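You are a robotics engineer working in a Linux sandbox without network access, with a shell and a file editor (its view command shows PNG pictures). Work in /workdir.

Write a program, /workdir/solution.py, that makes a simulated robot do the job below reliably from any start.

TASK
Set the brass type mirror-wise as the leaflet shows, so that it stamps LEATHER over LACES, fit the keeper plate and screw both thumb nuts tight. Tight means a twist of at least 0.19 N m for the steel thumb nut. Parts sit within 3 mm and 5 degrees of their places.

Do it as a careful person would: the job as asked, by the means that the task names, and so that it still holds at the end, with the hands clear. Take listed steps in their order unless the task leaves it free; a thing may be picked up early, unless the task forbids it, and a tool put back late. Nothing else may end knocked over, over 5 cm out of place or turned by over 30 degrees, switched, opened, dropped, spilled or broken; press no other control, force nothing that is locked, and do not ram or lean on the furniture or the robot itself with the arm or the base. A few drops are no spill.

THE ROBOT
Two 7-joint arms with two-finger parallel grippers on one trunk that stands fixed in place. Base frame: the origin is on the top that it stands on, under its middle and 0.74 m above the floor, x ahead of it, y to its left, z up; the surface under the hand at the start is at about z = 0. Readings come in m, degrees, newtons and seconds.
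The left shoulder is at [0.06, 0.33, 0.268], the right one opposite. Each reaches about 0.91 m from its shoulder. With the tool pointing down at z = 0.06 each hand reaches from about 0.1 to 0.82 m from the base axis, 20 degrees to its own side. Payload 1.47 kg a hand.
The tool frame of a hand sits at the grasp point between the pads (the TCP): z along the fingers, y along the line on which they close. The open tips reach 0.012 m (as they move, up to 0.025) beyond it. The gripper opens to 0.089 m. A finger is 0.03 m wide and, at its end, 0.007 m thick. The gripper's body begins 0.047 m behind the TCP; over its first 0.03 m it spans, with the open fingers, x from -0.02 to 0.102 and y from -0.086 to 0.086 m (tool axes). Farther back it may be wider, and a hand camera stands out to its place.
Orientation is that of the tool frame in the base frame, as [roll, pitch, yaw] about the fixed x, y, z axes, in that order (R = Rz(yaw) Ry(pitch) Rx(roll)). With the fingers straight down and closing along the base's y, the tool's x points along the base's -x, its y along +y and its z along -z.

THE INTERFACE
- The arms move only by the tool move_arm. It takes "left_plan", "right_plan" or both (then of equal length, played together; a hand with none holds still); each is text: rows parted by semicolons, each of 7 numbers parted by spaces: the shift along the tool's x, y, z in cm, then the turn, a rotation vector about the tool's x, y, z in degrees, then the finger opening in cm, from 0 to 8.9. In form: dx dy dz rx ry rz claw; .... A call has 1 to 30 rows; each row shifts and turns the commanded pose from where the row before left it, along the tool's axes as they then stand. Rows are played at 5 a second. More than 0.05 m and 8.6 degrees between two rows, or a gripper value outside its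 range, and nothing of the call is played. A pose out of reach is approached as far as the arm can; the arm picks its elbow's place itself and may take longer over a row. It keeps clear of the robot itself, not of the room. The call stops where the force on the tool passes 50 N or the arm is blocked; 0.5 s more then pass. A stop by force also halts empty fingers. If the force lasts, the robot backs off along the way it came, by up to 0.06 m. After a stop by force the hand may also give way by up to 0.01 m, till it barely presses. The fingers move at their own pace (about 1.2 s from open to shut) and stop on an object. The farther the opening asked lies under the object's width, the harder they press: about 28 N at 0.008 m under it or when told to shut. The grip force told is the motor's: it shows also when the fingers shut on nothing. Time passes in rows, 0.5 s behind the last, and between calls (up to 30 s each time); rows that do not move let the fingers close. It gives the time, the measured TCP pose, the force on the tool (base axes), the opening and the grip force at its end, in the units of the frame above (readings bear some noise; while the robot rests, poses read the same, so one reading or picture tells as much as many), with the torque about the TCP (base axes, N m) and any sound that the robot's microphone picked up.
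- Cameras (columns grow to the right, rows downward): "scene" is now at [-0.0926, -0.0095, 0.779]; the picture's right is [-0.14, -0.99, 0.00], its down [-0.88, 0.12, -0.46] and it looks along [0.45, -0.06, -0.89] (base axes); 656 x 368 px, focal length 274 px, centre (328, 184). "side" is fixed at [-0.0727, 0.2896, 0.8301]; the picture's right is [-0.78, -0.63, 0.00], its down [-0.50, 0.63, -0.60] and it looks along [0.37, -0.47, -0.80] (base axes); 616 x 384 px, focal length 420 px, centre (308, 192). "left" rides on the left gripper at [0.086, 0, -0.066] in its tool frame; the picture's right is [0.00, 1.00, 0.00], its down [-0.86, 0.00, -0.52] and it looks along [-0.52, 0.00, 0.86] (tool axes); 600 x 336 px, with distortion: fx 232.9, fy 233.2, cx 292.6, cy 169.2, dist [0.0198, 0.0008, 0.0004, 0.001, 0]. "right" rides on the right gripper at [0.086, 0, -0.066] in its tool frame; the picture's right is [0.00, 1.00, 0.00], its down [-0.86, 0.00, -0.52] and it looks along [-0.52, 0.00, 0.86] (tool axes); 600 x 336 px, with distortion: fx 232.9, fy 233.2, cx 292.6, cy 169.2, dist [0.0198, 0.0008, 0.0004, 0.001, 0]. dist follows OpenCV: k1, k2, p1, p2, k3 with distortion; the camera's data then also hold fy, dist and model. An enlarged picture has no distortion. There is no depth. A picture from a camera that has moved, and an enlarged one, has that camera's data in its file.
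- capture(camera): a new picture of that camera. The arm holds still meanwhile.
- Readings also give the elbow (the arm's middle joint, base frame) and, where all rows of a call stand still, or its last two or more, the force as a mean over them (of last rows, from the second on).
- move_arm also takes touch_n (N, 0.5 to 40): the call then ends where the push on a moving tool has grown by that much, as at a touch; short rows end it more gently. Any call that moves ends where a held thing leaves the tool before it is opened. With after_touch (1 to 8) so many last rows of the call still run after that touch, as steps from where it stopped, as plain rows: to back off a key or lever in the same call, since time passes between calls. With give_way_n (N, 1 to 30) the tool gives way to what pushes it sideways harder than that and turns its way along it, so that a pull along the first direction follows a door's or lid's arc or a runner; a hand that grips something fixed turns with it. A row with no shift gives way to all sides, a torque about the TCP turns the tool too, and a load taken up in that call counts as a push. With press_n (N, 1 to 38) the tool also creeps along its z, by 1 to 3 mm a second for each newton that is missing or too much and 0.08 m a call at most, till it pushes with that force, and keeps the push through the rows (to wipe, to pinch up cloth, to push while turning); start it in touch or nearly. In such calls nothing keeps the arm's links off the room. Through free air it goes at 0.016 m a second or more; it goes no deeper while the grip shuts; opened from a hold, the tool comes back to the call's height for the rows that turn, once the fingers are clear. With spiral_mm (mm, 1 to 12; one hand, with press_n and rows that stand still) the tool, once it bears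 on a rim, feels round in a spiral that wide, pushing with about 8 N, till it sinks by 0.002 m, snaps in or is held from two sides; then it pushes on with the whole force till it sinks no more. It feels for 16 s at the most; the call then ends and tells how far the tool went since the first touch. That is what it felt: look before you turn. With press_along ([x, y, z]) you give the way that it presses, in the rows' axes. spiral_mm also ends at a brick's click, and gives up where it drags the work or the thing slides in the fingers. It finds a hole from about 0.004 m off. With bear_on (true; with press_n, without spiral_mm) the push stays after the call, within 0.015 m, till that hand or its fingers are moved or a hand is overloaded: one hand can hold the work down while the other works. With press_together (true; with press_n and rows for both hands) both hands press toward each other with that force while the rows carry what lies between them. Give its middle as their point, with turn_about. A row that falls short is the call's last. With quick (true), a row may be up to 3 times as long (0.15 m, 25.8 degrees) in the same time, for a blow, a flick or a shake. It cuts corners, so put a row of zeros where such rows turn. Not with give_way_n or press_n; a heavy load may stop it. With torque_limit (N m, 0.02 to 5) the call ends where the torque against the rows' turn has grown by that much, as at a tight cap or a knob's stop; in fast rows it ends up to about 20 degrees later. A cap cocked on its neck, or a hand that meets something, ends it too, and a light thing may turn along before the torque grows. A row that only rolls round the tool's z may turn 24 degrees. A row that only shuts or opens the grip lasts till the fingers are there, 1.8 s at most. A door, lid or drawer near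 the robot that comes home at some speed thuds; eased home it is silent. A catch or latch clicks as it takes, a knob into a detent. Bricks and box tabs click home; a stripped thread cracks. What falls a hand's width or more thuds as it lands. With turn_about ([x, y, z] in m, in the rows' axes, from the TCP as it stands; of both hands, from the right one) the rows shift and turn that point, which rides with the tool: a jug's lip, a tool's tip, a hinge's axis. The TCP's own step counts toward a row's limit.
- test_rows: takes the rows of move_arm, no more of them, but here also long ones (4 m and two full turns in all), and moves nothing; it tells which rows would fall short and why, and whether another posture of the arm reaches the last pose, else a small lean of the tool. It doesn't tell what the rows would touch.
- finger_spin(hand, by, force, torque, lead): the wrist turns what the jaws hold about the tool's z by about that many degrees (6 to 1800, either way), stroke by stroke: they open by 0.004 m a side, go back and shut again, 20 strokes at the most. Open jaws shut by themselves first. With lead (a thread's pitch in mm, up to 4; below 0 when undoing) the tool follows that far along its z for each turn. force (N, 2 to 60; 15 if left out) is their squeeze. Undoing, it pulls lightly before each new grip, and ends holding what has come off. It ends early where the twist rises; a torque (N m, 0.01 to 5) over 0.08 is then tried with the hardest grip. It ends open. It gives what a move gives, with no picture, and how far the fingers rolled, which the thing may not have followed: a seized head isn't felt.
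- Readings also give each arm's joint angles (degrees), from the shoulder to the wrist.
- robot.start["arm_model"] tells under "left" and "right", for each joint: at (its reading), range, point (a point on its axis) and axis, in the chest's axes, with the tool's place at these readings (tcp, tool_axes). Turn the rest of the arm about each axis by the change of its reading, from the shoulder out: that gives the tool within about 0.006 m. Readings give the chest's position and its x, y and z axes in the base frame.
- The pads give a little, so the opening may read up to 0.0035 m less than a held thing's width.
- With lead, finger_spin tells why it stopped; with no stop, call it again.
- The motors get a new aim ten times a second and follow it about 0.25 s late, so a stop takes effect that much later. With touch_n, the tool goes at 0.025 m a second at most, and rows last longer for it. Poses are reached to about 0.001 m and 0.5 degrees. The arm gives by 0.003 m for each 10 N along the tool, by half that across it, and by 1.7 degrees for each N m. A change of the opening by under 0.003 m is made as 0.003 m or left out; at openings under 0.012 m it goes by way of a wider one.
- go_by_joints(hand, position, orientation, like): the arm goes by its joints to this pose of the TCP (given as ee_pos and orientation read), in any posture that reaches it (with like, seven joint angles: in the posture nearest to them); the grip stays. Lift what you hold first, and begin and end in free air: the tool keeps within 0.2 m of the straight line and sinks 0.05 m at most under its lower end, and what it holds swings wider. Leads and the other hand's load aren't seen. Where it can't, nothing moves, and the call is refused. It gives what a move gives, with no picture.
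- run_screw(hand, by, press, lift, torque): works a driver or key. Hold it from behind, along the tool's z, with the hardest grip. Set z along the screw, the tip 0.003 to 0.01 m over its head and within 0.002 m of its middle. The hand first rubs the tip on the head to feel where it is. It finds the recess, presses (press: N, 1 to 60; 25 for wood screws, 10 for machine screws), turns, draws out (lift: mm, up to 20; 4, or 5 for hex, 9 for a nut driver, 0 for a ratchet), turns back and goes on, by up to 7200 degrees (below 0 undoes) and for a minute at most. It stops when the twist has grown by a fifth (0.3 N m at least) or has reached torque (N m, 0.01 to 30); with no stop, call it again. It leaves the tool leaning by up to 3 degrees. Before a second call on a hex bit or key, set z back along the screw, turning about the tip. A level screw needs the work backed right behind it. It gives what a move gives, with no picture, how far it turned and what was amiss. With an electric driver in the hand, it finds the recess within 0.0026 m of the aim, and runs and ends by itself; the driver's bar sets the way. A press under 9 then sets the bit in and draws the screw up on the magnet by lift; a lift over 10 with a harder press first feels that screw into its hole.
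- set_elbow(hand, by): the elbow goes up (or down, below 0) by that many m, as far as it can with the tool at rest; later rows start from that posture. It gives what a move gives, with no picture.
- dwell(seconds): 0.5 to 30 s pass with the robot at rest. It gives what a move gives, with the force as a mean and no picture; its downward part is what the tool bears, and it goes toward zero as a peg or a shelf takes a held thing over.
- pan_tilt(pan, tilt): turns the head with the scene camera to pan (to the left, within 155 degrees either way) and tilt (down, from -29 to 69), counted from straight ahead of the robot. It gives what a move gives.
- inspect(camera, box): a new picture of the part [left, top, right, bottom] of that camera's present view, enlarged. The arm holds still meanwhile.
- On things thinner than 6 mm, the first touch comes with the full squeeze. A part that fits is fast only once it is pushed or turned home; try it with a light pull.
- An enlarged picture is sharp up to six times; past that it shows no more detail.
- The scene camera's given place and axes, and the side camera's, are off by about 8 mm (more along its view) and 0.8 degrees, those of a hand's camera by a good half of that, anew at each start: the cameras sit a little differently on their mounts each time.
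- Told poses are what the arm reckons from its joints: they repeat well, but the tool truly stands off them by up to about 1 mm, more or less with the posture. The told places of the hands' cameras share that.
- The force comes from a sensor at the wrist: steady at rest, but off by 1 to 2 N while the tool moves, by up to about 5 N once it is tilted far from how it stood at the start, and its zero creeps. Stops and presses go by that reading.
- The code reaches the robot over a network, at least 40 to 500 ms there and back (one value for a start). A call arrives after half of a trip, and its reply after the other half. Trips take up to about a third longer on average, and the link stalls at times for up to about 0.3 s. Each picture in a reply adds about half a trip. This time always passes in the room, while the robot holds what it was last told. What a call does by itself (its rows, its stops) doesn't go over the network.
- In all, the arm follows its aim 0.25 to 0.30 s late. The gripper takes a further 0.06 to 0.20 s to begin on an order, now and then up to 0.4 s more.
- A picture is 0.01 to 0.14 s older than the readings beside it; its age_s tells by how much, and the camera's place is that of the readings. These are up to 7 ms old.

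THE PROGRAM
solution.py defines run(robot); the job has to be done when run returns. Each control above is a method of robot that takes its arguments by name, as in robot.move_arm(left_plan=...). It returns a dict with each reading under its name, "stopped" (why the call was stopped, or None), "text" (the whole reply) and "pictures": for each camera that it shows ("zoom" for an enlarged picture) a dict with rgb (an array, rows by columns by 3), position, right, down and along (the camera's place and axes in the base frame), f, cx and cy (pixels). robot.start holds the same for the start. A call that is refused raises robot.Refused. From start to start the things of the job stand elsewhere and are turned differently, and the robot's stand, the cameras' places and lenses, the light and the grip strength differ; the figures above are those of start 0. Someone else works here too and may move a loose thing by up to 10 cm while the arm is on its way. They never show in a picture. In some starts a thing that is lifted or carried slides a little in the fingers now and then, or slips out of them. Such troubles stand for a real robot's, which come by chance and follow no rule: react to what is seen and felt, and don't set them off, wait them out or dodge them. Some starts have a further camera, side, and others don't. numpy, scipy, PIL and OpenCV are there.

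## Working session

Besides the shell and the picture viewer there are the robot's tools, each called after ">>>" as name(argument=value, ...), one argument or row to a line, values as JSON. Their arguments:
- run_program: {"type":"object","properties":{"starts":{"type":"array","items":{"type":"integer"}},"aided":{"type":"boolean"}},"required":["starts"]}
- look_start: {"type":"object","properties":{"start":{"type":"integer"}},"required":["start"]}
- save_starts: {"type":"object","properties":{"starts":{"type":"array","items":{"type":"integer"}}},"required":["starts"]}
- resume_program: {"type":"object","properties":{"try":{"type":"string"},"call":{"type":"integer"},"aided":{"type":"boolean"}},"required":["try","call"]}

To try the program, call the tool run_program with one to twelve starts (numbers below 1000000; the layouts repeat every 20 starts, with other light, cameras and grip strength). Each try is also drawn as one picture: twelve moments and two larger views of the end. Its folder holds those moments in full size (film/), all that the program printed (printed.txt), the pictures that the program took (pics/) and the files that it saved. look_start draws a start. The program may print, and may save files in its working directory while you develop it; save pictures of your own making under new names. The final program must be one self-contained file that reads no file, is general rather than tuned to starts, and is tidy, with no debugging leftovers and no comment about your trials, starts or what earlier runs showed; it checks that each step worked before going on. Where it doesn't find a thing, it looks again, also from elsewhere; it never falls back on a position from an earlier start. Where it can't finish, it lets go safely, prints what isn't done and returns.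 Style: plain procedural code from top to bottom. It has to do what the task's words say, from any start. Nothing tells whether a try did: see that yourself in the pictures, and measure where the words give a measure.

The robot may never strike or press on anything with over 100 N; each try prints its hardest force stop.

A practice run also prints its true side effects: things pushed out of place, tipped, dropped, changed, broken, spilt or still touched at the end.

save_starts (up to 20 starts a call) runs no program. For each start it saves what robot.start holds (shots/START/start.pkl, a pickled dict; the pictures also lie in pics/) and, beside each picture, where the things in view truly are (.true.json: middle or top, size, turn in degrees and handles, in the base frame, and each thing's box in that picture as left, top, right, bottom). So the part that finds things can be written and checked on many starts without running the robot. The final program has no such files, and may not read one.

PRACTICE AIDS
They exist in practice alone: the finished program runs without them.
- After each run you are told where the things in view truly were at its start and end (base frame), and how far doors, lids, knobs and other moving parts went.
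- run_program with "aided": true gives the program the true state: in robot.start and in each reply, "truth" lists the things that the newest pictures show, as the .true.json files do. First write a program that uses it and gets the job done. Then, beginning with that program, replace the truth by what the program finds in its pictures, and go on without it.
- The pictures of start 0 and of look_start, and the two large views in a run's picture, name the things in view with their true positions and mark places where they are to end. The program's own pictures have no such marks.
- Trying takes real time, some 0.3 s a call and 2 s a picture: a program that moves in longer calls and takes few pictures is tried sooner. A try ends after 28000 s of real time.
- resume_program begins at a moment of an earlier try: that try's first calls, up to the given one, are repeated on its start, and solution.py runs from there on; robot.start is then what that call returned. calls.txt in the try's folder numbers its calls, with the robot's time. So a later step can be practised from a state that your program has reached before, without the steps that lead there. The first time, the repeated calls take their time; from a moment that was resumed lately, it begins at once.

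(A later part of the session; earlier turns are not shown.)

```bash
cd /workdir && cat src/5_vision.py src/6_setup.py
```

```text
# ---------------------------------------------------------------- seeing

def camera_pose(picture):
    result = pose(picture["position"])
    axes = np.column_stack([picture["right"], picture["down"], picture["along"]])
    result[:3, :3] = Rotation.from_matrix(axes).as_matrix()
    return result


def make_view(picture, correction):
    """An enlarged picture with its camera's corrected pose."""
    rgb = picture["rgb"].astype(np.float32)
    return Record(pose=camera_pose(picture) @ correction, focal=picture["f"],
                  centre=np.array([picture["cx"], picture["cy"]]), rgb=cv2.GaussianBlur(rgb, (0, 0), 0.8),
                  screens=boxes(), tool=None)


def project(view, points):
    local = (points - view.pose[:3, 3]) @ view.pose[:3, :3]
    return local[..., :2] / np.maximum(local[..., 2:], 1e-3) * view.focal + view.centre


def sample(image, pixels):
    pixels = pixels.astype(np.float32)
    return cv2.remap(image, pixels[..., 0], pixels[..., 1], cv2.INTER_LINEAR, borderMode=cv2.BORDER_REPLICATE)


def in_picture(view, pixels, margin=2):
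    height, width = view.rgb.shape[:2]
    return ((pixels >= margin) & (pixels < [width - 1 - margin, height - 1 - margin])).all(axis=-1)


def enlarge(job, camera, at, correction, target, span):
    """A view of a target that shows a given span across, from a camera that stands at a pose."""
    lens = job.lenses[camera]
    size = np.array(lens["rgb"].shape[1::-1])
    local = apply(inverse(at), target)
    middle = local[:2] / local[2] * lens["f"] + [lens["cx"], lens["cy"]]
    half = size / 2 * np.clip(span * lens["f"] / local[2] / size[0], 1 / 6, 0.98)
    middle = np.clip(middle, half, size - half)
    box = [int(round(value)) for value in (*(middle - half), *(middle + half))]
    return make_view(job.robot.inspect(camera=camera, box=box)["pictures"]["zoom"], correction)


def hand_view(job, hand, target, span):
    arm = job.arms[hand]
    view = enlarge(job, hand, arm.aim @ arm.mount @ arm.correction, arm.correction, target, span)
    view.tool = view.pose @ inverse(arm.mount @ arm.correction)
    view.screens = placed(view.tool, finger_solid(job.reading[hand + "_grip_width"]))
    return view


def scene_view(job, target, span):
    return enlarge(job, "scene", job.head @ job.head_correction, job.head_correction, target, span)


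def from_above(view, grid):
    """A view's colours at a grid of points, and which of those points it shows."""
    pixels = project(view, grid)
    shrink = np.linalg.norm(pixels[1, 1] - pixels[0, 0]) / 2 ** 0.5
    image = cv2.GaussianBlur(view.rgb, (0, 0), 0.4 * shrink) if shrink > 1.5 else view.rgb
    return sample(image, pixels), in_picture(view, pixels)


def ground_grid(middle, reach, cell, height):
    x, y = (middle[k] + cell * np.arange(-round(reach[k] / cell), round(reach[k] / cell) + 1) for k in (0, 1))
    return np.stack([*np.meshgrid(x, y), np.full((len(y), len(x)), height)], axis=-1)


def edge_field(colours):
    """The edges of an image as two channels: their strength times cosine and sine of twice their angle."""
    logs = np.log(colours + 25)
    dx, dy = cv2.Sobel(logs, -1, 1, 0, scale=1 / 8), cv2.Sobel(logs, -1, 0, 1, scale=1 / 8)
    field = np.stack([(dy ** 2 - dx ** 2).mean(axis=2), (-2 * dx * dy).mean(axis=2)], axis=-1)
    return cv2.GaussianBlur(field / (np.linalg.norm(field, axis=2, keepdims=True) + 0.05 ** 2), (0, 0), 0.8)


def on_ground(points, eye, height):
    """Where points appear on a level plane, seen from the eye."""
    return eye[:2] + (points[:, :2] - eye[:2]) * (height - eye[2]) / (points[:, 2:] - eye[2])


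def seen_edges(model, core, frame, eye):
    if core is None:
        return model
    return model[~hidden(model[:, :3], apply(inverse(frame), eye), core, 0.3 * MM)]


def match(views, model, core, guesses, reach, cell, tint=None):
    """Slides each guessed pose over the ground and scores how well the views show the model's edges there.

    The guesses share their x and y. A tint gives, for a view and the colours on a grid, how much each
    point looks like the thing, and for a pose the polygons that should look so and those that shouldn't.
    Returns for each guess a map of scores, and the grid of shifts that belongs to the maps.
    """
    middle = guesses[0][:3, 3]
    height = np.mean([guess[2, 3] for guess in guesses])
    pad = int((np.linalg.norm(model[:, :3], axis=1).max() * 1.3 + 0.006) / cell)
    grid = ground_grid(middle, np.round(np.divide(reach, cell)) * cell + pad * cell, cell, height)
    scores = [0] * len(guesses)
    for view in views:
        eye = view.pose[:3, 3]
        colours, shown = from_above(view, grid)
        shown &= ~hidden(grid.reshape(-1, 3), eye, view.screens, -2 * MM).reshape(shown.shape)
        looks = np.zeros(shown.shape) if tint is None else tint[0](view, colours)
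        field = (np.dstack([edge_field(colours), looks]) * shown[..., None]).astype(np.float32)
        for k, guess in enumerate(guesses):
            part = seen_edges(model, core, guess, eye)
            spots = on_ground(apply(guess, part[:, :3]), eye, height)
            ahead = on_ground(apply(guess, part[:, :3] + part[:, 3:6] * MM), eye, height) - spots
            angle = 2 * np.arctan2(ahead[:, 1], ahead[:, 0])
            weight = np.minimum(np.linalg.norm(ahead, axis=1) / MM, 1)
            column, row = np.clip(np.round((spots - middle[:2]) / cell).astype(int) + pad, 0, 2 * pad).T
            stamp = np.zeros((2 * pad + 1, 2 * pad + 1, 3), np.float32)
            np.add.at(stamp, (row, column), np.column_stack([np.cos(angle), np.sin(angle), 0 * angle])
                      * (weight / weight.sum())[:, None])
            if tint is not None:
                stamp[..., 2] = tint[1](guess, eye, lambda p: (on_ground(p, eye, height) - middle[:2]) / cell + pad,
                                        stamp.shape[:2])
            scores[k] = scores[k] + cv2.matchTemplate(field, stamp, cv2.TM_CCORR) / len(views)
    return scores, (grid[pad:-pad, pad:-pad] - middle) * [1, 1, 0]


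def best_matches(views, model, core, guesses, reach, cell, tint=None):
    """Each guess at its best shift, as (score, pose), the best first."""
    scores, shifts = match(views, model, core, guesses, reach, cell, tint)
    found = [(float(score.max()), pose(shifts.reshape(-1, 3)[score.argmax()]) @ guess)
             for score, guess in zip(scores, guesses)]
    return sorted(found, key=lambda item: -item[0])


def find_edges(view, frame, part, reach):
    """Looks across each projected edge for the picture's edge. Returns its pixels, normals and what was found."""
    points = apply(frame, part[:, :3])
    pixels = project(view, points)
    along = unit(project(view, points + part[:, 3:6] @ frame[:3, :3].T * 0.1 * MM) - pixels)
    across = along[:, ::-1] * [1, -1]
    reach = max(2.0, reach * view.focal / np.median((points - view.pose[:3, 3]) @ view.pose[:3, 2]))
    steps = np.linspace(-reach - 1, reach + 1, int(min(4 * reach, 120)) // 2 * 2 + 5)
    profile = sum(sample(view.rgb, (pixels + k * along)[:, None] + across[:, None] * steps[:, None])
                  for k in (-1.5, 0, 1.5)) / 3
    slope = (profile[:, 2:] - profile[:, :-2]) / (steps[2] - steps[0])
    strength = np.where(part[:, 6:] == 0, np.sqrt((slope ** 2).mean(axis=2)), slope.mean(axis=2) * part[:, 6:])
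    contrast = strength / (profile[:, 1:-1].mean(axis=2) + 25)
    left, mid, right = strength[:, :-2], strength[:, 1:-1], strength[:, 2:]
    worth = ((mid >= left) & (mid > right)) * np.minimum(contrast[:, 1:-1], 0.1) * (1.5 - (steps[2:-2] / reach) ** 2)
    pick = (np.arange(len(part)), worth.argmax(axis=1))
    offset = steps[2:-2][pick[1]] + (steps[1] - steps[0]) * np.clip(
        (left - right)[pick] / np.minimum(2 * (left - 2 * mid + right)[pick], -1e-6), -0.5, 0.5)
    found = (worth[pick] > 0) & (contrast[:, 1:-1][pick] > 0.018)
    return pixels + across * offset[:, None], across, found


def fit_edges(views, model, core, place, spread, reaches, screens=None):
    """Fits numbers, each near zero within its spread, so that place(numbers, view) puts the model on its edges.

    Returns the numbers and the share of the edges in sight that the pictures bear out.
    """
    numbers = np.zeros(len(spread))
    for reach in reaches:
        sightings, count = [], 0
        for view in views:
            frame, eye = place(numbers, view), view.pose[:3, 3]
            part = seen_edges(model, core, frame, eye)
            points = apply(frame, part[:, :3])
            free = in_picture(view, project(view, points), 4) & ~hidden(points, eye, view.screens, -0.5 * MM)
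            if screens is not None:
                free &= ~hidden(points, eye, screens, 0.7 * MM)
            if free.sum() > 2:
                pixels, across, found = find_edges(view, frame, part[free], reach)
                scale = np.median((points[free] - eye) @ view.pose[:3, 2]) / view.focal
                sightings.append((view, part[free][found], pixels[found], across[found] * scale))
                count += free.sum()
        if sum(len(sighting[1]) for sighting in sightings) < 10:
            return numbers, 0.0

        def misses(values):
            return np.concatenate([((project(v, apply(place(values, v), part[:, :3])) - pixels) * across).sum(axis=1)
                                   for v, part, pixels, across in sightings])

        miss = misses(numbers)
        slopes = np.column_stack([(misses(numbers + step) - miss) / 1e-3 for step in np.diag(spread) * 1e-3])
        change = np.zeros(len(spread))
        for _ in range(6):
            weight = 1 / (1 + ((miss + slopes @ change) / (reach / 3)) ** 2) ** 2 / (reach / 1.5) ** 2
            change = -np.linalg.solve((slopes.T * weight) @ slopes + np.eye(len(spread)),
                                      (slopes.T * weight) @ miss + numbers / spread)
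        numbers = numbers + change * spread
    return numbers, float((np.abs(miss + slopes @ change) < reach / 2).sum() / count)


def fit_pose(views, model, core, guess, spread, reaches, screens=None):
    """Refines a pose. The spread is in mm along and in degrees about the base's axes; reaches are in mm.

    Each of several views may be off by a little of its own.
    """
    def place(numbers, view=None):
        frame = moved_to(pose(rotvec=numbers[3:6]) @ guess, guess[:3, 3] + numbers[:3] * MM)
        for k, own in enumerate(numbers[6:].reshape(-1, 2)):
            if views[k] is view:
                frame[:3, 3] += view.pose[:3, :2] @ own * MM
        return frame

    spread = np.array([*spread, *[0.25] * 2 * len(views) * (len(views) > 1)], float)
    numbers, support = fit_edges(views, model, core, place, spread, np.array(reaches) * MM, screens)
    return place(numbers), support


# ---------------------------------------------------------------- finding the work

def new_job(robot):
    """The record of all that is known."""
    job = Record(robot=robot, reading=robot.start, arms={}, things=[], holder=None, leaflet=None,
                 head=None, head_correction=np.eye(4), lenses=robot.start["pictures"])
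    for hand in HANDS:
        aim = tool_pose(robot.start, hand)
        job.arms[hand] = Record(aim=aim, opening=OPEN, parked=False, load=None, grip=None, holder=None, setbacks=[],
                                mount=inverse(aim) @ camera_pose(robot.start["pictures"][hand]), correction=np.eye(4))
    return job


def aim_head(job, target):
    way = np.subtract(target, job.lenses["scene"]["position"])
    job.robot.pan_tilt(pan=float(heading(way)), tilt=float(min(slant(unit(way)) - 90, 68)))
    job.head = camera_pose(job.robot.capture(camera="scene")["pictures"]["scene"])


def find_holder(job):
    """Finds the holder and its board with the head camera."""
    model = np.vstack([HOLDER_OUTLINE, HOLDER_SLOTS, HOLDER_HANDLE])
    for target in ((0.35, 0, HOLDER_TOP), (0.35, 0.2, HOLDER_TOP), (0.35, -0.2, HOLDER_TOP)):
        aim_head(job, target)
        view = scene_view(job, target, 1.05)
        guesses = [pose(target, (0, 0, yaw)) for yaw in range(-30, 31, 2)]
        for _, guess in best_matches([view], model, None, guesses, (0.15, 0.2), 2 * MM)[:3]:
            holder, support = fit_pose([view], np.vstack([HOLDER_OUTLINE, BOARD_OUTLINE]), None, guess,
                                       (10, 10, 15, 1, 1, 2), (8, 8, 5, 3, 2))
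            if support > 0.6:
                job.holder = moved_to(level(holder), (*holder[:2, 3], HOLDER_TOP))
                return view, holder
    raise RuntimeError("the type holder is not in sight")


def correct_head(job, view, holder_seen):
    """Corrects the head camera's pose so that it shows the holder where it is known to be."""
    truer = job.holder @ inverse(holder_seen) @ view.pose
    job.head_correction = job.head_correction @ inverse(view.pose) @ truer
    view.pose = truer
    return job.holder


def find_leaflet(job):
    """Finds the foot of the leaflet, which stands behind the board and is in the hands' way."""
    for span in (0.9, 1.2):
        middle = apply(job.holder, (0.23, 0, -HOLDER_TOP))
        view = scene_view(job, middle, span)
        guesses = [moved_to(job.holder, middle) @ turn(z=yaw) for yaw in range(-16, 17)]
        fits = [fit_pose([view], LEAFLET_FOOT, None, guess, (10, 10, 0.1, 0.1, 0.1, 2), (12, 8, 4, 2))
                for _, guess in best_matches([view], LEAFLET_FOOT, None, guesses, (0.07, 0.12), 2 * MM)[:3]]
        leaflet, support = max(fits, key=lambda fit: fit[1])
        if support > 0.6:
            job.leaflet = leaflet
            return
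    raise RuntimeError("the leaflet is not in sight")


def fit_mount(views, holder):
    """The camera's correction and the holder's pose that explain views of it from all round, and their support."""
    model = np.vstack([HOLDER_OUTLINE, HOLDER_SLOTS, HOLDER_HANDLE])
    guesses = [holder @ turn(z=yaw) for yaw in range(-4, 5)]
    seen = [fit_pose([view], HOLDER_OUTLINE, None, best_matches([view], model, None, guesses, (0.03, 0.03), 2 * MM)[0][1],
                     (10, 10, 12, 0.6, 0.6, 2), (10, 8, 5, 3, 2))[0] for view in views]
    middle = np.array([*np.mean([frame[:2, 3] for frame in seen], axis=0), HOLDER_TOP])
    holder = pose(middle, (0, 0, np.median([heading(frame[:3, 0]) for frame in seen])))
    offset = np.mean([(middle - frame[:3, 3]) @ view.pose[:3, :3] for frame, view in zip(seen, views)], axis=0)

    def split(numbers):
        return pose(offset + numbers[6:9] * MM, numbers[9:]), holder @ pose(numbers[:3] * MM, numbers[3:6])

    def place(numbers, view):
        correction, frame = split(numbers)
        return view.pose @ inverse(view.pose @ correction) @ frame

    spread = np.array([10, 10, 0.01, 0.1, 0.1, 2, 6, 6, 10, 1, 1, 1])
    numbers, support = fit_edges(views, HOLDER_OUTLINE, None, place, spread, np.array([6, 6, 4, 2, 1, 1]) * MM)
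    return *split(numbers), support


def calibrate(job, hand):
    """Finds how the hand's camera truly sits, and the holder's pose. Tells whether that worked."""
    arm = job.arms[hand]
    bearing = heading(job.holder[:3, 3] - shoulder(hand))
    views = []
    for yaw in (40, 130, 220, 310):
        for tilt, centred, height in ((15, arm.mount[:3, 3], 0.175), (0, (0, 0, 0), 0.085)):
            attitude = tool_down((0, 0, 0), bearing + yaw * SIDE[hand], tilt)
            goal = moved_to(attitude, apply(job.holder, (0, 0, height)) - apply(attitude, centred))
            if not travel(job, hand, goal, OPEN):
                views.append(hand_view(job, hand, job.holder[:3, 3], 0.32))
    if len(views) < 6:
        return False
    correction, holder, support = fit_mount(views, job.holder)
    if support > 0.7:
        arm.correction, arm.holder, job.holder = arm.correction @ correction, holder, level(holder)
    return support > 0.7


def set_up(job):
    for hand in HANDS:
        aside = tool_down((0.38, 0.4 * SIDE[hand], 0.22), 120 * SIDE[hand])
        if hop(job, hand, between(job.arms[hand].aim, aside, stride=0.2, swing=100)):
            raise RuntimeError(f"the {hand} hand cannot get out of the way")
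    view, seen = find_holder(job)
    seen = correct_head(job, view, seen)
    find_leaflet(job)
    for hand in HANDS:
        if not (calibrate(job, hand) or calibrate(job, hand)):
            raise RuntimeError(f"the {hand} camera does not make out the holder")
    job.leaflet = job.holder @ inverse(seen) @ job.leaflet
    correct_head(job, view, seen)
```

```bash
cd /workdir && cat src/7_things.py src/8_stock.py
```

```text
# ---------------------------------------------------------------- telling the things apart

BLOCK_RESTS = ((turn(), 12.2 * MM, 180), (turn(x=180), 12.2 * MM, 180),  # attitude, height, yaws that differ
               (turn(y=90), 8 * MM, 360), (turn(x=100.6), 10.5 * MM, 360))
RESTS = {"block": [((attitude @ turn(z=half))[2, :3], height) for attitude, height, _ in BLOCK_RESTS for half in (0, 180)],
         "nut": [(np.array([0, 0, 1]), 5 * MM)],
         "plate": [(np.array([0, 0, 1]), 2 * MM)]}  # the way that points up, and the height


def yellowness(colours):
    return np.log((np.minimum(1.15 * colours[..., 0], colours[..., 1]) + 8) / (colours[..., 2] + 8))


def brass_share(view, colours):
    """From 0 to 1: how much each colour looks like brass, which may also be burnt out to white."""
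    plain = np.clip(np.percentile(yellowness(view.rgb[::8, ::8]), 55), -0.25, 0.25)
    return np.clip((yellowness(colours) - plain - 0.18) / 0.25, 0, 1)


def brass_tint(view, colours):
    glare = np.clip((colours[..., :2].min(axis=-1) - 225) / 20, 0, 1)
    return np.maximum(2 * brass_share(view, colours) - 1, 1.5 * glare - 1)


def paint(stamp, pixels, value):
    cv2.fillConvexPoly(stamp, cv2.convexHull(np.round(pixels * 16).astype(np.int32)), value, shift=4)


def block_stamp(frame, eye, to_pixels, shape):
    """Where a block at this pose shows brass; its dark face counts a little against."""
    stamp = np.zeros(shape, np.float32)
    for points in corners(BLOCK_CORE):
        paint(stamp, to_pixels(apply(frame, points)), 1)
    if apply(inverse(frame), eye)[2] > BLOCK_HALF[2]:
        paint(stamp, to_pixels(apply(frame, np.array(BLOCK_PANEL) * MM)), -0.1)
    return stamp


def levels_near(job, spot, reach=0.025):
    """The heights of the level faces that a thing near this spot may rest on."""
    frames, halves = joined([fixtures(job)] + [thing_solid(thing) for thing in job.things if thing.kind == "plate"])
    local = np.einsum("oi,oij->oj", spot - frames[:, :3, 3], frames[:, :3, :3])
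    beyond = (np.abs(local) - halves)[:, :2].max(axis=1)
    tops = frames[:, 2, 3] + halves[:, 2]
    floor = tops[beyond < -reach].max(initial=0)
    wide = halves[:, :2].min(axis=1) > 4.2 * MM
    return sorted({round(top, 3) for top in tops[(beyond < reach) & wide & (tops > floor - MM)]})


def distinct(matches, count):
    """The best matches, without those that lie close to a better one."""
    kept = []
    for _, frame in matches:
        steps = [inverse(known) @ frame for known in kept]
        if all(np.linalg.norm(step[:3, 3]) > 4 * MM or step[2, 2] < 0.97 or abs(step[0, 0]) < 0.93 for step in steps):
            kept.append(frame)
            if len(kept) == count:
                break
    return kept


def read_letter(views, frame):
    """The letter on a block's face, the block's pose turned to suit it, and how alike they are."""
    cell, size, slack = 0.2 * MM, 76, 5
    steps = (np.arange(size + 2 * slack) - (size + 2 * slack - 1) / 2) * cell
    face = apply(frame, np.stack([*np.meshgrid(steps, steps), np.full((len(steps),) * 2, BLOCK_HALF[2])], axis=-1))
    images = [np.sqrt(from_above(view, face)[0].mean(axis=2)) for view in views
              if unit(apply(inverse(frame), view.pose[:3, 3]))[2] > 0.4]
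    best = (None, frame, 0.0)
    for letter, parts in LETTERS.items() if images else ():
        shape = np.zeros((size, size), np.uint8)
        cv2.fillPoly(shape, [np.round((part[:, :2] * MM / cell + (size - 1) / 2) * 16).astype(np.int32)
                             for part in parts], 255, cv2.LINE_AA, shift=4)
        shape = cv2.GaussianBlur(shape.astype(np.float32), (0, 0), 0.8)[3:-3, 6:-6]
        for quarters in range(4):
            likeness = np.mean([cv2.matchTemplate(np.rot90(image, quarters).copy(), shape, cv2.TM_CCOEFF_NORMED).max()
                                for image in images])
            if likeness > best[2]:
                best = (letter, frame @ turn(z=90 * quarters), likeness)
    return best


def model_of(kind, letter=None):
    if kind == "block":
        return np.vstack([BLOCK_EDGES, edges(BLOCK_PANEL, 1.5)] + ([LETTER_EDGES[letter]] if letter else []))
    return NUT_EDGES if kind == "nut" else PLATE_EDGES


def brass_cover(views, frame):
    """How well a block at this pose covers the brass in the views."""
    grid = ground_grid(frame[:3, 3], (0.03, 0.03), 0.5 * MM, frame[2, 3])
    scores = []
    for view in views:
        eye = view.pose[:3, 3]
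        stamp = block_stamp(frame, eye, lambda p: (on_ground(p, eye, frame[2, 3]) - grid[0, 0, :2]) / (0.5 * MM),
                            grid.shape[:2])
        scores.append((stamp * brass_tint(view, from_above(view, grid)[0])).sum() * (0.5 * MM) ** 2 / BRASS_AREA)
    return np.mean(scores)


def unclaimed(job, kind, matches):
    """The matches, the best first, without those that lie within a known thing or a fixture."""
    gaps = clearance([frame for _, frame in matches], CORES[kind], surroundings(job))
    return sorted((item for item, gap in zip(matches, gaps) if gap > -3.5 * MM), key=lambda item: -item[0])


def at_rest(job, kind, frame):
    """The pose freed of small errors in tilt and height, if it is close to one in which the thing lies level."""
    for up, height in RESTS[kind]:
        world_up = frame[:3, :3] @ up
        for floor in levels_near(job, frame[:3, 3]):
            if slant(world_up) < 4 and abs(frame[2, 3] - floor - height) < 1.8 * MM:
                axis = unit(np.cross(world_up, [0, 0, 1]))
                return moved_to(pose(rotvec=axis * slant(world_up)) @ frame, (*frame[:2, 3], floor + height))
    return frame


def find_block(job, views, spot, reach):
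    """The block that the views show near a spot, or None."""
    model, screens = model_of("block"), surroundings(job)
    tint = (brass_tint, lambda *where: block_stamp(*where) * MM ** 2 / BRASS_AREA / 2)
    matches = []
    for floor in levels_near(job, spot):
        for attitude, height, span in BLOCK_RESTS:
            guesses = [pose((*spot[:2], floor + height), (0, 0, yaw)) @ attitude for yaw in range(0, span, 10)]
            matches += best_matches(views, model, BLOCK_CORE, guesses, (reach, reach), MM, tint)
    best, least = None, 0.8
    for guess in distinct(unclaimed(job, "block", matches), 7):
        frame, support = fit_pose(views, model, BLOCK_CORE, guess, (2, 2, 1, 2, 2, 5), (2, 1.5, 1, 0.8), screens)
        letter, turned, likeness = read_letter(views, frame)
        if likeness > 0.75:
            frame, support = fit_pose(views, model_of("block", letter), BLOCK_CORE, turned, (1, 1, 1, 2, 2, 3),
                                      (1.5, 1, 0.8), screens)
            letter, frame, likeness = read_letter(views, frame)
        score = support + brass_cover(views, frame) / 2
        if score > least and support > 0.5:
            best, least = Record(kind="block", pose=at_rest(job, "block", frame), done=False, score=score,
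                                 letter=letter if likeness > 0.8 else None), score
    return best


def find_nut(job, views, spot, reach):
    """The nut that the views show near a spot, lying flat, leaning or on its rim, or None."""
    matches = []
    for floor in levels_near(job, spot):
        for tilts in ((0,), (18, 36), (54, 72, 90)):
            guesses = [pose((*spot[:2], floor + abs(turn(y=tilt)[2, :3]) @ (12.2, 0, 5) * MM), (0, 0, yaw)) @ turn(y=tilt)
                       for tilt in tilts for yaw in range(0, 360 if tilt else 1, 15)]
            matches += best_matches(views, NUT_EDGES, NUT_CORE, guesses, (reach, reach), MM)
    fits = [fit_pose(views, NUT_EDGES, NUT_CORE, guess, (2, 2, 2, 6, 6, 6), (2, 2, 1.5, 1, 0.8), surroundings(job))
            for _, guess in unclaimed(job, "nut", matches)[:6]]
    frame, support = max(fits, key=lambda fit: fit[1], default=(None, 0))
    if support < 0.7:
        return None
    axis = frame[:3, 2] * np.sign(frame[2, 2])
    frame = pose(frame[:3, 3], (0, 0, heading(axis))) @ turn(y=slant(axis))
    return Record(kind="nut", pose=at_rest(job, "nut", frame), done=False, score=support, letter=None)


def blue_tint(_, colours):
    blueness = np.log((colours[..., 2] + 8) / (colours[..., 0] + 8))
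    return np.clip((blueness - np.median(blueness) - 0.3) / 0.15, -1, 1)


def plate_stamp(frame, _, to_pixels, shape):
    stamp = np.zeros(shape, np.float32)
    for x0, x1, y, value in ((-30, 30, 102, 1), (7, 27, 57, 0), (-27, -7, 41, 0)):
        paint(stamp, to_pixels(apply(frame, np.array(rectangle(x0, x1, -y, y, 2)) * MM)), value)
    return stamp / stamp.sum() / 2


def find_plate(job, views, spot, reach):
    """The keeper plate that the views show near a spot, or None."""
    fits = []
    for height in (0.022, 0.04):
        guesses = [pose((*spot[:2], height), (0, 0, yaw)) for yaw in range(0, 360, 3)]
        matches = best_matches(views, PLATE_EDGES, None, guesses, (reach, reach), 2 * MM, (blue_tint, plate_stamp))
        fits += [fit_pose(views, PLATE_EDGES, None, guess @ turn(z=yaw), (5, 5, 8, 4, 4, 2), (6, 4, 3, 2, 1.5),
                          joined([thing_solid(thing) for thing in job.things]))
                 for _, guess in matches[:2] for yaw in (0, 180)]
    frame, support = max(fits, key=lambda fit: fit[1])
    return Record(kind="plate", pose=frame, done=False, score=support, letter=None) if support > 0.6 else None


def find_spots(job, view):
    """Places in a wide view that stand out and that no known thing explains, as (weight, place)."""
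    cell = 1.5 * MM
    grid = apply(job.holder, ground_grid((0, 0), (0.28, 0.48), cell, -12 * MM))
    colours, shown = from_above(view, grid)
    eye = view.pose[:3, 3]
    known = np.zeros(shown.shape, np.uint8)
    solids = [placed(job.holder, joined([HOLDER_SOLID, RESTS_SOLID])), placed(job.leaflet, LEAFLET_SOLID), view.screens]
    for points in corners(joined(solids + [thing_solid(thing) for thing in job.things])):
        if points[:, 2].max() < eye[2] - 0.02:
            flat = on_ground(apply(inverse(job.holder), points), apply(inverse(job.holder), eye), -12 * MM)
            paint(known, (flat - apply(inverse(job.holder), grid[0, 0])[:2]) / cell, 1)
    free = cv2.dilate(known | ~shown, np.ones((5, 5), np.uint8)) == 0
    field = edge_field(colours) * free[..., None]
    brass = cv2.erode(brass_share(view, colours), np.ones((3, 3), np.uint8)) * free

    def around(image, radius):
        return cv2.GaussianBlur(image.astype(np.float32), (0, 0), radius / cell)

    knobbly = around(np.linalg.norm(field, axis=2), 8 * MM) - np.linalg.norm(around(field, 8 * MM), axis=2)
    weight = (knobbly + 0.3 * around(brass, 7 * MM)) * np.clip(2 - 8 * around(brass, 35 * MM), 0, 1)
    peaks = (weight >= cv2.dilate(weight, np.ones((15, 15), np.uint8))) & (weight > 0.03)
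    return sorted(zip(weight[peaks], grid[peaks]), key=lambda spot: -spot[0])


# ---------------------------------------------------------------- keeping track of the things

def hand_cost(job, hand, tool, strain):
    """How unwelcome it is to bring this hand to a pose; more so where something went wrong near it before."""
    arm = job.arms[hand]
    setbacks = sum(np.hypot(*(past - tool)[:2, 3]) < 0.04 and np.trace(past[:3, :3].T @ tool[:3, :3]) > 2.8
                   for past in arm.setbacks)
    return (0.5 * (arm.parked and not job.arms[other(hand)].parked) + apart(arm.aim, tool)[1] / 360
            + 32 * max(0, strain - 0.75) ** 2 + 2 * setbacks)


def look_at(job, spot, standpoints, span, hands=HANDS):
    """Views of a spot from whichever hand suits; standpoints say where the spot is to lie in the tool's frame."""
    options = []
    for hand in hands:
        for yaw, tilt, spread in ((y, t, s) for y in range(0, 360, 30) for t in (0, 20, -20, 40) for s in (1, 0.5)):
            goals = [tool_down(spot, yaw, tilt) @ pose(np.multiply(point, (-1, -spread, -1))) for point in standpoints]
            strain = max(strain_at(hand, goal) for goal in goals)
            if strain < 1:
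                cost = max(hand_cost(job, hand, goal, strain) for goal in goals)
                options.append((cost + abs(tilt) / 25 + 1 / spread, hand, goals))
    tries = 0
    for _, hand, goals in sorted(options, key=lambda option: option[0]):
        if clearance(goals, hand_solid(OPEN), obstacles(job, hand)).min() > 0.015:
            if apart(job.arms[hand].aim, goals[-1])[0] < apart(job.arms[hand].aim, goals[0])[0]:
                goals.reverse()
            views = [hand_view(job, hand, spot, span) for goal in goals if not travel(job, hand, goal, OPEN)]
            tries += 1
            if len(views) > len(goals) / 2 or tries > 3:
                return views
    return []


def lacking(job):
    return [kind for kind, count in COUNTS.items()
            for _ in range(count - sum(thing.kind == kind for thing in job.things))]


def examine(job, spot, reach=0.02):
    """Looks closely at a spot, and enters and returns the block or nut that lies there, if one is lacking."""
    views = look_at(job, spot, CLOSE_LOOKS, 0.12)
    thing = views and (find_block(job, views, spot, reach) or find_nut(job, views, spot, reach))
    if not thing or thing.kind not in lacking(job):
        return None
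    job.things.append(thing)
    return thing


def forget(job, thing):
    job.things = [known for known in job.things if known is not thing]


def look_again(job, thing):
    """Replaces what is known of a thing by what is seen at its place now."""
    forget(job, thing)
    return examine_plate(job, thing.pose[:3, 3]) if thing.kind == "plate" else examine(job, thing.pose[:3, 3])


def examine_plate(job, spot):
    views = look_at(job, spot, WIDE_LOOKS, 0.42)
    plate = find_plate(job, views, spot, 0.12) if views else None
    if plate is not None:
        job.things.append(plate)
    return plate


def overviews(job, by_hand):
    """Wide views of the whole bench, one after another: from the head, or from the hands."""
    if by_hand:
        for x, y in ((-0.1, -0.3), (0.1, -0.3), (0.12, 0), (-0.13, 0), (0.1, 0.3), (-0.1, 0.3)):
            yield from look_at(job, apply(job.holder, (x, y, -0.02)), WIDE_LOOKS[:1], 0.5)
    else:
        for hand in HANDS:
            park(job, hand)
        yield from [scene_view(job, apply(job.holder, (0.02, y, -0.02)), 0.72) for y in (-0.2, 0.2)]


def plate_of(job):
    """The keeper plate; it is searched for if its place is not known."""
    for thing in job.things:
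        if thing.kind == "plate":
            return thing
    middle = apply(job.holder, (-0.05, 0, 0))
    for by_hand in (False, True):
        for view in overviews(job, by_hand):
            glimpse = find_plate(job, [view], middle, 0.25)
            plate = glimpse and examine_plate(job, glimpse.pose[:3, 3])
            if plate:
                return plate
    raise RuntimeError("the keeper plate is not to be found")


def take_stock(job):
    """Searches, ever more thoroughly, until all blocks and nuts are known."""
    plate_of(job)
    for by_hand, least in ((False, 0.33), (False, 0.33), (True, 0.33), (False, 0.14), (True, 0.2)):
        visited = []
        for view in overviews(job, by_hand) if lacking(job) else ():
            spots = [spot for weight, spot in find_spots(job, view) if weight > least]
            count = len(lacking(job))
            for spot in sorted(spots[:count], key=lambda place: place[1]) + spots[count:]:
                known = [thing.pose[:3, 3] for thing in job.things] + visited
                if lacking(job) and all(np.hypot(*(spot - place)[:2]) > 0.016 for place in known):
                    visited.append(spot)
                    examine(job, spot)
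            if not lacking(job):
                return
```

```bash
cd /workdir && cat src/9_grips.py src/a_handle.py
```

```text
# ---------------------------------------------------------------- choosing a grip

def patch(*spans):
    """Points that fill a box given as (x0, x1, y0, y1, z0, z1) in mm."""
    axes = [np.linspace(low, high, int((high - low) / 1.5) + 1) for low, high in np.reshape(spans, (3, 2))]
    return np.stack(np.meshgrid(*axes), axis=-1).reshape(-1, 3) * MM


def hold(axis, width, face, least, cost=0.0, shun=None):
    """A way to hold a thing: the pads close along an axis, cover a least share of a face, and shun a part."""
    return Record(axis=np.array(axis, float), width=width * MM, face=face, least=least, cost=cost, shun=shun)


HOLDS = {"block": [hold((0, 1, 0), 18, patch(-8, 8, 0, 0, -4.4, 9), 0.3, shun=patch(-8, 8, 0, 0, -12.2, -4.4)),
                   hold((1, 0, 0), 16, patch(0, 0, -9, 9, -11.4, 9), 0.22),
                   hold((0, 1, 0), 23, patch(-8, 8, 0, 0, -11.4, -4.4), 0.7, 2),
                   hold((0, 0, 1), 24.4, patch(-5, 5, -6, 6, 0, 0), 0.6, 4)],
         "nut": [hold(turn(z=yaw)[:3, 1], 25, patch(0, 0, 0, 0, -4.2, 4.2), 0.6) for yaw in range(0, 180, 15)]
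         + [hold((0, 0, 1), 10, patch(-8, 8, -8, 8, 0, 0), 0.4)],
         "plate": [hold((1, 0, 0), 60, patch(0, 0, -12, 12, -1.6, 1.6), 0.6)]}
PAD_SHIFTS = np.array([pose((x * MM, 0, z * MM)) for x in (0, -4, 4, -8, 8, -11, 11, -14, 14, -17, 17)
                       for z in (-5, -3, -1, 1, 3, 4.5, 7)])
TILTS = np.arange(-30, 66, 5)


def under_pads(helds, points, width, margin):
    """For each way of holding, the share of the points that lie between the pads, grown by a margin."""
    local = points @ helds[:, :3, :3].transpose(0, 2, 1) + helds[:, None, :3, 3]
    return ((np.abs(local[..., 0]) < 15 * MM + margin) & (local[..., 2] < fingertip(width) + margin)).mean(axis=1)


def square_frames(thing, way):
    """Tool frames that close along a hold's axis or nearly so, each with the thing's pose once the pads square it."""
    for axis in (sign * thing.pose[:3, :3] @ way.axis for sign in (1, -1)):
        rise = 90 - slant(axis)
        level_tool = tool_down(thing.pose[:3, 3], heading(axis) - 90)
        for roll in (0, -10, 10):
            if abs(roll - rise) < (11.5 if thing.kind == "block" else 5):
                square = level_tool @ turn(x=-roll)
                yield square, square @ turn(x=rise) @ inverse(level_tool) @ thing.pose, (abs(roll) + abs(roll - rise)) / 5


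def grip_options(job, thing, suits):
    for way in HOLDS[thing.kind]:
        for square, squared, askew in square_frames(thing, way):
            for tilt in TILTS:
                middle = square @ turn(y=tilt) @ pose((0, 0, -fingertip(way.width)))
                tools = middle @ PAD_SHIFTS
                helds = inverse(tools) @ squared
                share = under_pads(helds, way.face, way.width, -0.5 * MM)
                good = (share >= way.least) & (clearance(tools, finger_solid(way.width), TABLE_SOLID) > 1.2 * MM)
                if way.shun is not None:
                    good &= under_pads(helds, way.shun, way.width, 2 * MM) == 0
                costs = way.cost + askew + abs(tilt) / 60 + 4 * (1 - share) ** 2 + 20 * np.abs(PAD_SHIFTS[:, 0, 3])
                for hand in HANDS if good.any() else ():
                    strain = max(strain_at(hand, raised(middle, height)) for height in (0, 0.08))
                    if strain < 1:
                        later = suits(hand, helds[good], way.width) + hand_cost(job, hand, middle, strain)
                        yield Record(hand=hand, costs=costs[good] + later, tools=tools[good], helds=helds[good], way=way)


def plan_grip(job, thing, suits):
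    """The best grip on a thing, or None. suits(hand, helds, width) gives what each way of holding costs later on."""
    avoid = {hand: obstacles(job, hand, thing) for hand in HANDS}
    best, least = None, np.inf
    for group in sorted(grip_options(job, thing, suits), key=lambda option: option.costs.min()):
        width = group.way.width
        for spare, extra in ((9 * MM, 0), (5.5 * MM, 1.5)):
            worth = np.flatnonzero(group.costs + extra < least)
            if len(worth):
                solid = joined([hand_solid(width + spare), finger_solid(width)])
                gaps = np.minimum(*(clearance(raised(group.tools[worth], height), solid, avoid[group.hand], 4 * MM)
                                    for height in (0, 0.012)))
                costs = np.where(gaps > MM, group.costs[worth] + extra + (4 - gaps / MM) ** 2 / 8, np.inf)
                if costs.min() < least:
                    k, least = worth[costs.argmin()], costs.min()
                    best = Record(hand=group.hand, tool=group.tools[k], held=group.helds[k], width=width,
                                  opening=width + spare, cost=least)
    return best


def laying_costs(kind, helds, width):
    """For each way of holding and each tilt of the tool, how good it is to set the thing down so."""
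    attitudes = np.array([tool_down((0, 0, 0), 0, tilt) for tilt in TILTS])
    rows = (attitudes @ helds[:, None])[..., 2, :]
    lowest = (rows[..., :3] @ corners(SOLIDS[kind]).reshape(-1, 3).T).min(axis=-1) + rows[..., 3]
    room = (attitudes[:, 2, :3] @ corners(hand_solid(width + 8 * MM)).reshape(-1, 3).T).min(axis=-1) - lowest
    lean = np.degrees(np.arccos(np.clip(rows[..., 2], -1, 1)))
    if kind == "block":
        costs = np.select([lean < 23, np.abs(lean - 93) < 18, lean > 168],
                          [(lean / 13) ** 2, 30 + ((lean - 93) / 10) ** 2, 60], np.inf)
    else:
        lean = np.minimum(lean, 180 - lean)
        costs = np.where(lean < (40 if kind == "nut" else 8), (lean / 15) ** 2, np.inf)
    cramped = np.maximum(0, 4 - room / MM) ** 2 / 4
    return np.where(room > (1.5 * MM if kind != "plate" else -0.01), costs + cramped + (TILTS / 50) ** 2, np.inf)


def suits_laying(kind):
    return lambda _, helds, width: laying_costs(kind, helds, width).min(axis=1)


def suits_slot(job, place, margin):
    """Rates grips by whether the hand can set a block in its place, past the blocks that are set already."""
    done = [thing_solid(thing) for thing in job.things if thing.done]
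    avoid = joined([placed(job.holder @ pose((0, -margin, 0)), HOLDER_SOLID), *done])

    def costs(hand, helds, width):
        centred = helds.copy()
        centred[:, 1, 3] = 0
        tools = place.pose @ pose((margin, 0, 0)) @ inverse(centred)
        lean = slant(-tools[0, :3, 2])
        if abs(width - 18 * MM) > 1.5 * MM or lean > 21 or strain_at(hand, tools[0]) > 1:
            return np.inf
        gaps = clearance(tools, joined([finger_solid(width - 3 * MM), finger_solid(width + 2 * MM)]), avoid)
        return np.where(gaps > margin / 3, lean / 4, np.inf)
    return costs


def suits_studs(job):
    """Rates grips on the plate: square, in its middle, and within reach at the holder."""
    def costs(hand, helds, _):
        tool = job.holder @ inverse(helds[0])
        if slant(-tool[:3, 2]) > 1 or strain_at(hand, tool) > 1:
            return np.inf
        return 100 * np.abs(helds[:, 0, 3]) + 300 * np.abs(fingertip(0.06) - helds[:, 2, 3] - 4.5 * MM)
    return costs


def suits_spinning(stud):
    """Rates grips on a nut: the tool must turn about the nut's own axis."""
    def costs(hand, helds, width):
        depth = fingertip(width) - helds[:, 2, 3]
        square = (np.abs(helds[:, 2, 2]) > 0.998) & (np.abs(helds[:, 0, 3]) < MM) & (depth < 3.5 * MM)
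        return np.where(square, np.linalg.norm(stud - shoulder(hand)), np.inf)
    return costs


def free_spots(job, hand):
    """Places on the board where a thing can be set down and handled, the best first."""
    spots = apply(job.holder, [(x * MM, side * y * MM, BOARD_TOP - HOLDER_TOP) for x in range(-100, 111, 15)
                               for y in range(150, 271, 15) for side in (-1, 1)])
    taken = [thing.pose[:2, 3] for thing in job.things] + list(placed(job.holder, RESTS_SOLID)[0][:, :2, 3])
    room = np.linalg.norm(spots[:, None, :2] - np.array(taken), axis=2).min(axis=1)
    near_base = np.min([np.linalg.norm((spots - shoulder(h))[:, :2], axis=1) for h in HANDS], axis=0)
    way = np.linalg.norm(spots[:, :2] - job.arms[hand].aim[:2, 3], axis=1)
    costs = 100 * np.maximum(0, 0.06 - room) + 20 * np.maximum(0, 0.3 - near_base) + 2 * way
    return spots[np.argsort(costs)][np.sort(costs) < np.inf]


# ---------------------------------------------------------------- picking up and putting down

def lift(job, hand, height=0.04):
    return slide(job, hand, raised(job.arms[hand].aim, height), stride=0.012)


def release(job, hand, spare=8 * MM):
    """Opens the fingers a little and draws them straight up."""
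    arm = job.arms[hand]
    set_grip(job, hand, arm.grip.width + spare)
    arm.load = None
    lift(job, hand)


def holding(job, hand):
    return -5 * MM < job.reading[hand + "_grip_width"] - job.arms[hand].grip.width < 2 * MM


def pick(job, thing, grip):
    """Takes hold of a thing and lifts it. Where that fails, the hand is left empty and the thing is looked for."""
    hand, arm = grip.hand, job.arms[grip.hand]
    hover = raised(grip.tool, 0.04)
    if travel(job, hand, hover, grip.opening):
        return False
    view = hand_view(job, hand, thing.pose[:3, 3], 0.3 if thing.kind == "plate" else 0.09)
    frame, support = fit_pose([view], model_of(thing.kind, thing.letter), CORES[thing.kind], thing.pose,
                              (2, 2, 0.1, 0.2, 0.2, 0.01 if thing.kind == "nut" else 2), (3, 2, 1.2, 0.8),
                              surroundings(job, thing))
    if support > 0.55 and apart(frame, thing.pose)[0] < 3 * MM:
        tool = frame @ inverse(thing.pose) @ grip.tool
        if not (settle(job, hand, raised(tool, 0.032)) or slide(job, hand, tool, stride=4 * MM, touch_n=6)):
            arm.grip = grip
            set_grip(job, hand, grip.width - 8 * MM)
            if holding(job, hand):
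                forget(job, thing)
                arm.load = thing
                lift(job, hand)
                return still_held(job, hand)
            set_grip(job, hand, grip.opening)
        arm.setbacks.append(tool)
        lift(job, hand)
    look_again(job, thing)
    return False


def still_held(job, hand):
    """Tells whether the load is still between the fingers; if not, it counts as lost."""
    if not holding(job, hand):
        job.arms[hand].load = None
    return job.arms[hand].load is not None


def look_in_hand(job, hand):
    """Measures how the load sits between the fingers. Returns the view, and whether the load was made out."""
    arm = job.arms[hand]
    thing, held = arm.load, arm.grip.held
    model, core = model_of(thing.kind, thing.letter), CORES[thing.kind]
    view = hand_view(job, hand, apply(arm.aim, held[:3, 3]), 0.3 if thing.kind == "plate" else 0.075)

    def fit(guess, spread, reaches):
        def place(numbers, _=None):
            return view.tool @ moved_to(pose(rotvec=numbers[3:]) @ guess, guess[:3, 3] + numbers[:3] * MM)

        numbers, support = fit_edges([view], model, core, place, np.array(spread), np.array(reaches) * MM)
        return support, inverse(view.tool) @ place(numbers)

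    support, seen = fit(held, (1.5, 0.7, 0.15, 0.3, 1, 0.7), (2, 1.2, 0.8, 0.5))
    if support < 0.7:
        guesses = [moved_to(turn(y=swing) @ held, held[:3, 3] + np.array([x, 0, z]) * MM)
                   for swing in (0, -10, 10, -22, 22) for x in (0, -3, 3, -6, 6) for z in (0, 3, 6)]
        rough = sorted((fit(guess, (3, 0.7, 3, 0.3, 8, 0.7), (2.5, 1.5)) for guess in guesses), key=lambda f: -f[0])
        slid = max((fit(guess, (2, 0.7, 2, 0.3, 4, 0.7), (1.2, 0.8, 0.5)) for _, guess in rough[:4]), key=lambda f: f[0])
        support, seen = slid if slid[0] > support + 0.1 else (support, seen)
    if support > 0.45:
        arm.grip.held = seen
    return support > 0.45


def laying_pose(job, hand, spot, yaw):
    """The tool's pose that sets the load down on a spot, as nearly upright as the grip allows."""
    grip, kind = job.arms[hand].grip, job.arms[hand].load.kind
    costs = laying_costs(kind, grip.held[None], grip.width)[0]
    attitude = tool_down((0, 0, 0), yaw, TILTS[costs.argmin()] if np.isfinite(costs.min()) else 0)
    load = placed(attitude @ grip.held, SOLIDS[kind])
    lowest = corners(joined([load, placed(attitude, finger_solid(grip.width))]))[..., 2].min()
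    return moved_to(attitude, spot - [*(attitude @ grip.held)[:2, 3], lowest])


def put_down(job, hand):
    """Sets the load down on a free part of the board and looks how it lies."""
    arm = job.arms[hand]
    thing, avoid, tried = arm.load, obstacles(job, hand), []
    for spot in free_spots(job, hand):
        if any(np.linalg.norm(spot - place) < 0.04 for place in tried) or len(tried) > 5:
            continue
        solid = joined([hand_solid(arm.grip.width + 8 * MM), placed(arm.grip.held, SOLIDS[thing.kind])])
        options = []
        for yaw in range(0, 360, 15):
            tool = laying_pose(job, hand, spot, yaw)
            strain = max(strain_at(hand, raised(tool, height)) for height in (0, 0.08))
            if strain < 1 and clearance([raised(tool, 4 * MM)], solid, avoid)[0] > 3.5 * MM:
                options.append((hand_cost(job, hand, tool, strain), yaw))
        if not options:
            continue
        tried.append(spot)
        yaw = min(options)[1]
        stopped = travel(job, hand, raised(laying_pose(job, hand, spot, yaw), 0.03))
        if still_held(job, hand) and not stopped:
            look_in_hand(job, hand)
            tool = laying_pose(job, hand, spot, yaw)
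            slide(job, hand, raised(tool, 0.025))
            way = between(arm.aim, raised(tool, 4 * MM), stride=3 * MM)
            play(job, hand, way + between(way[-1], raised(tool, -4 * MM), stride=0.8 * MM), touch_n=4)
            if arm.aim[2, 3] < tool[2, 3] + 9 * MM:
                release(job, hand)
                return examine(job, spot)
            lift(job, hand)
        if not still_held(job, hand):
            return None
    raise RuntimeError(f"there is no room to put the {thing.kind} down")


def rearrange(job, thing):
    """Moves a thing to a free spot, righting it as far as it can; if it is hemmed in, moves a neighbour."""
    neighbours = sorted((known for known in job.things if not known.done and known.kind != "plate"),
                        key=lambda known: apart(known.pose, thing.pose)[0])
    for mover in [thing] + [known for known in neighbours[:4] if 0 < apart(known.pose, thing.pose)[0] < 0.07]:
        grip = plan_grip(job, mover, suits_laying(mover.kind))
        if grip is not None:
            if pick(job, mover, grip):
                put_down(job, grip.hand)
            return
    raise RuntimeError(f"no hand can get hold of a {thing.kind}")
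```

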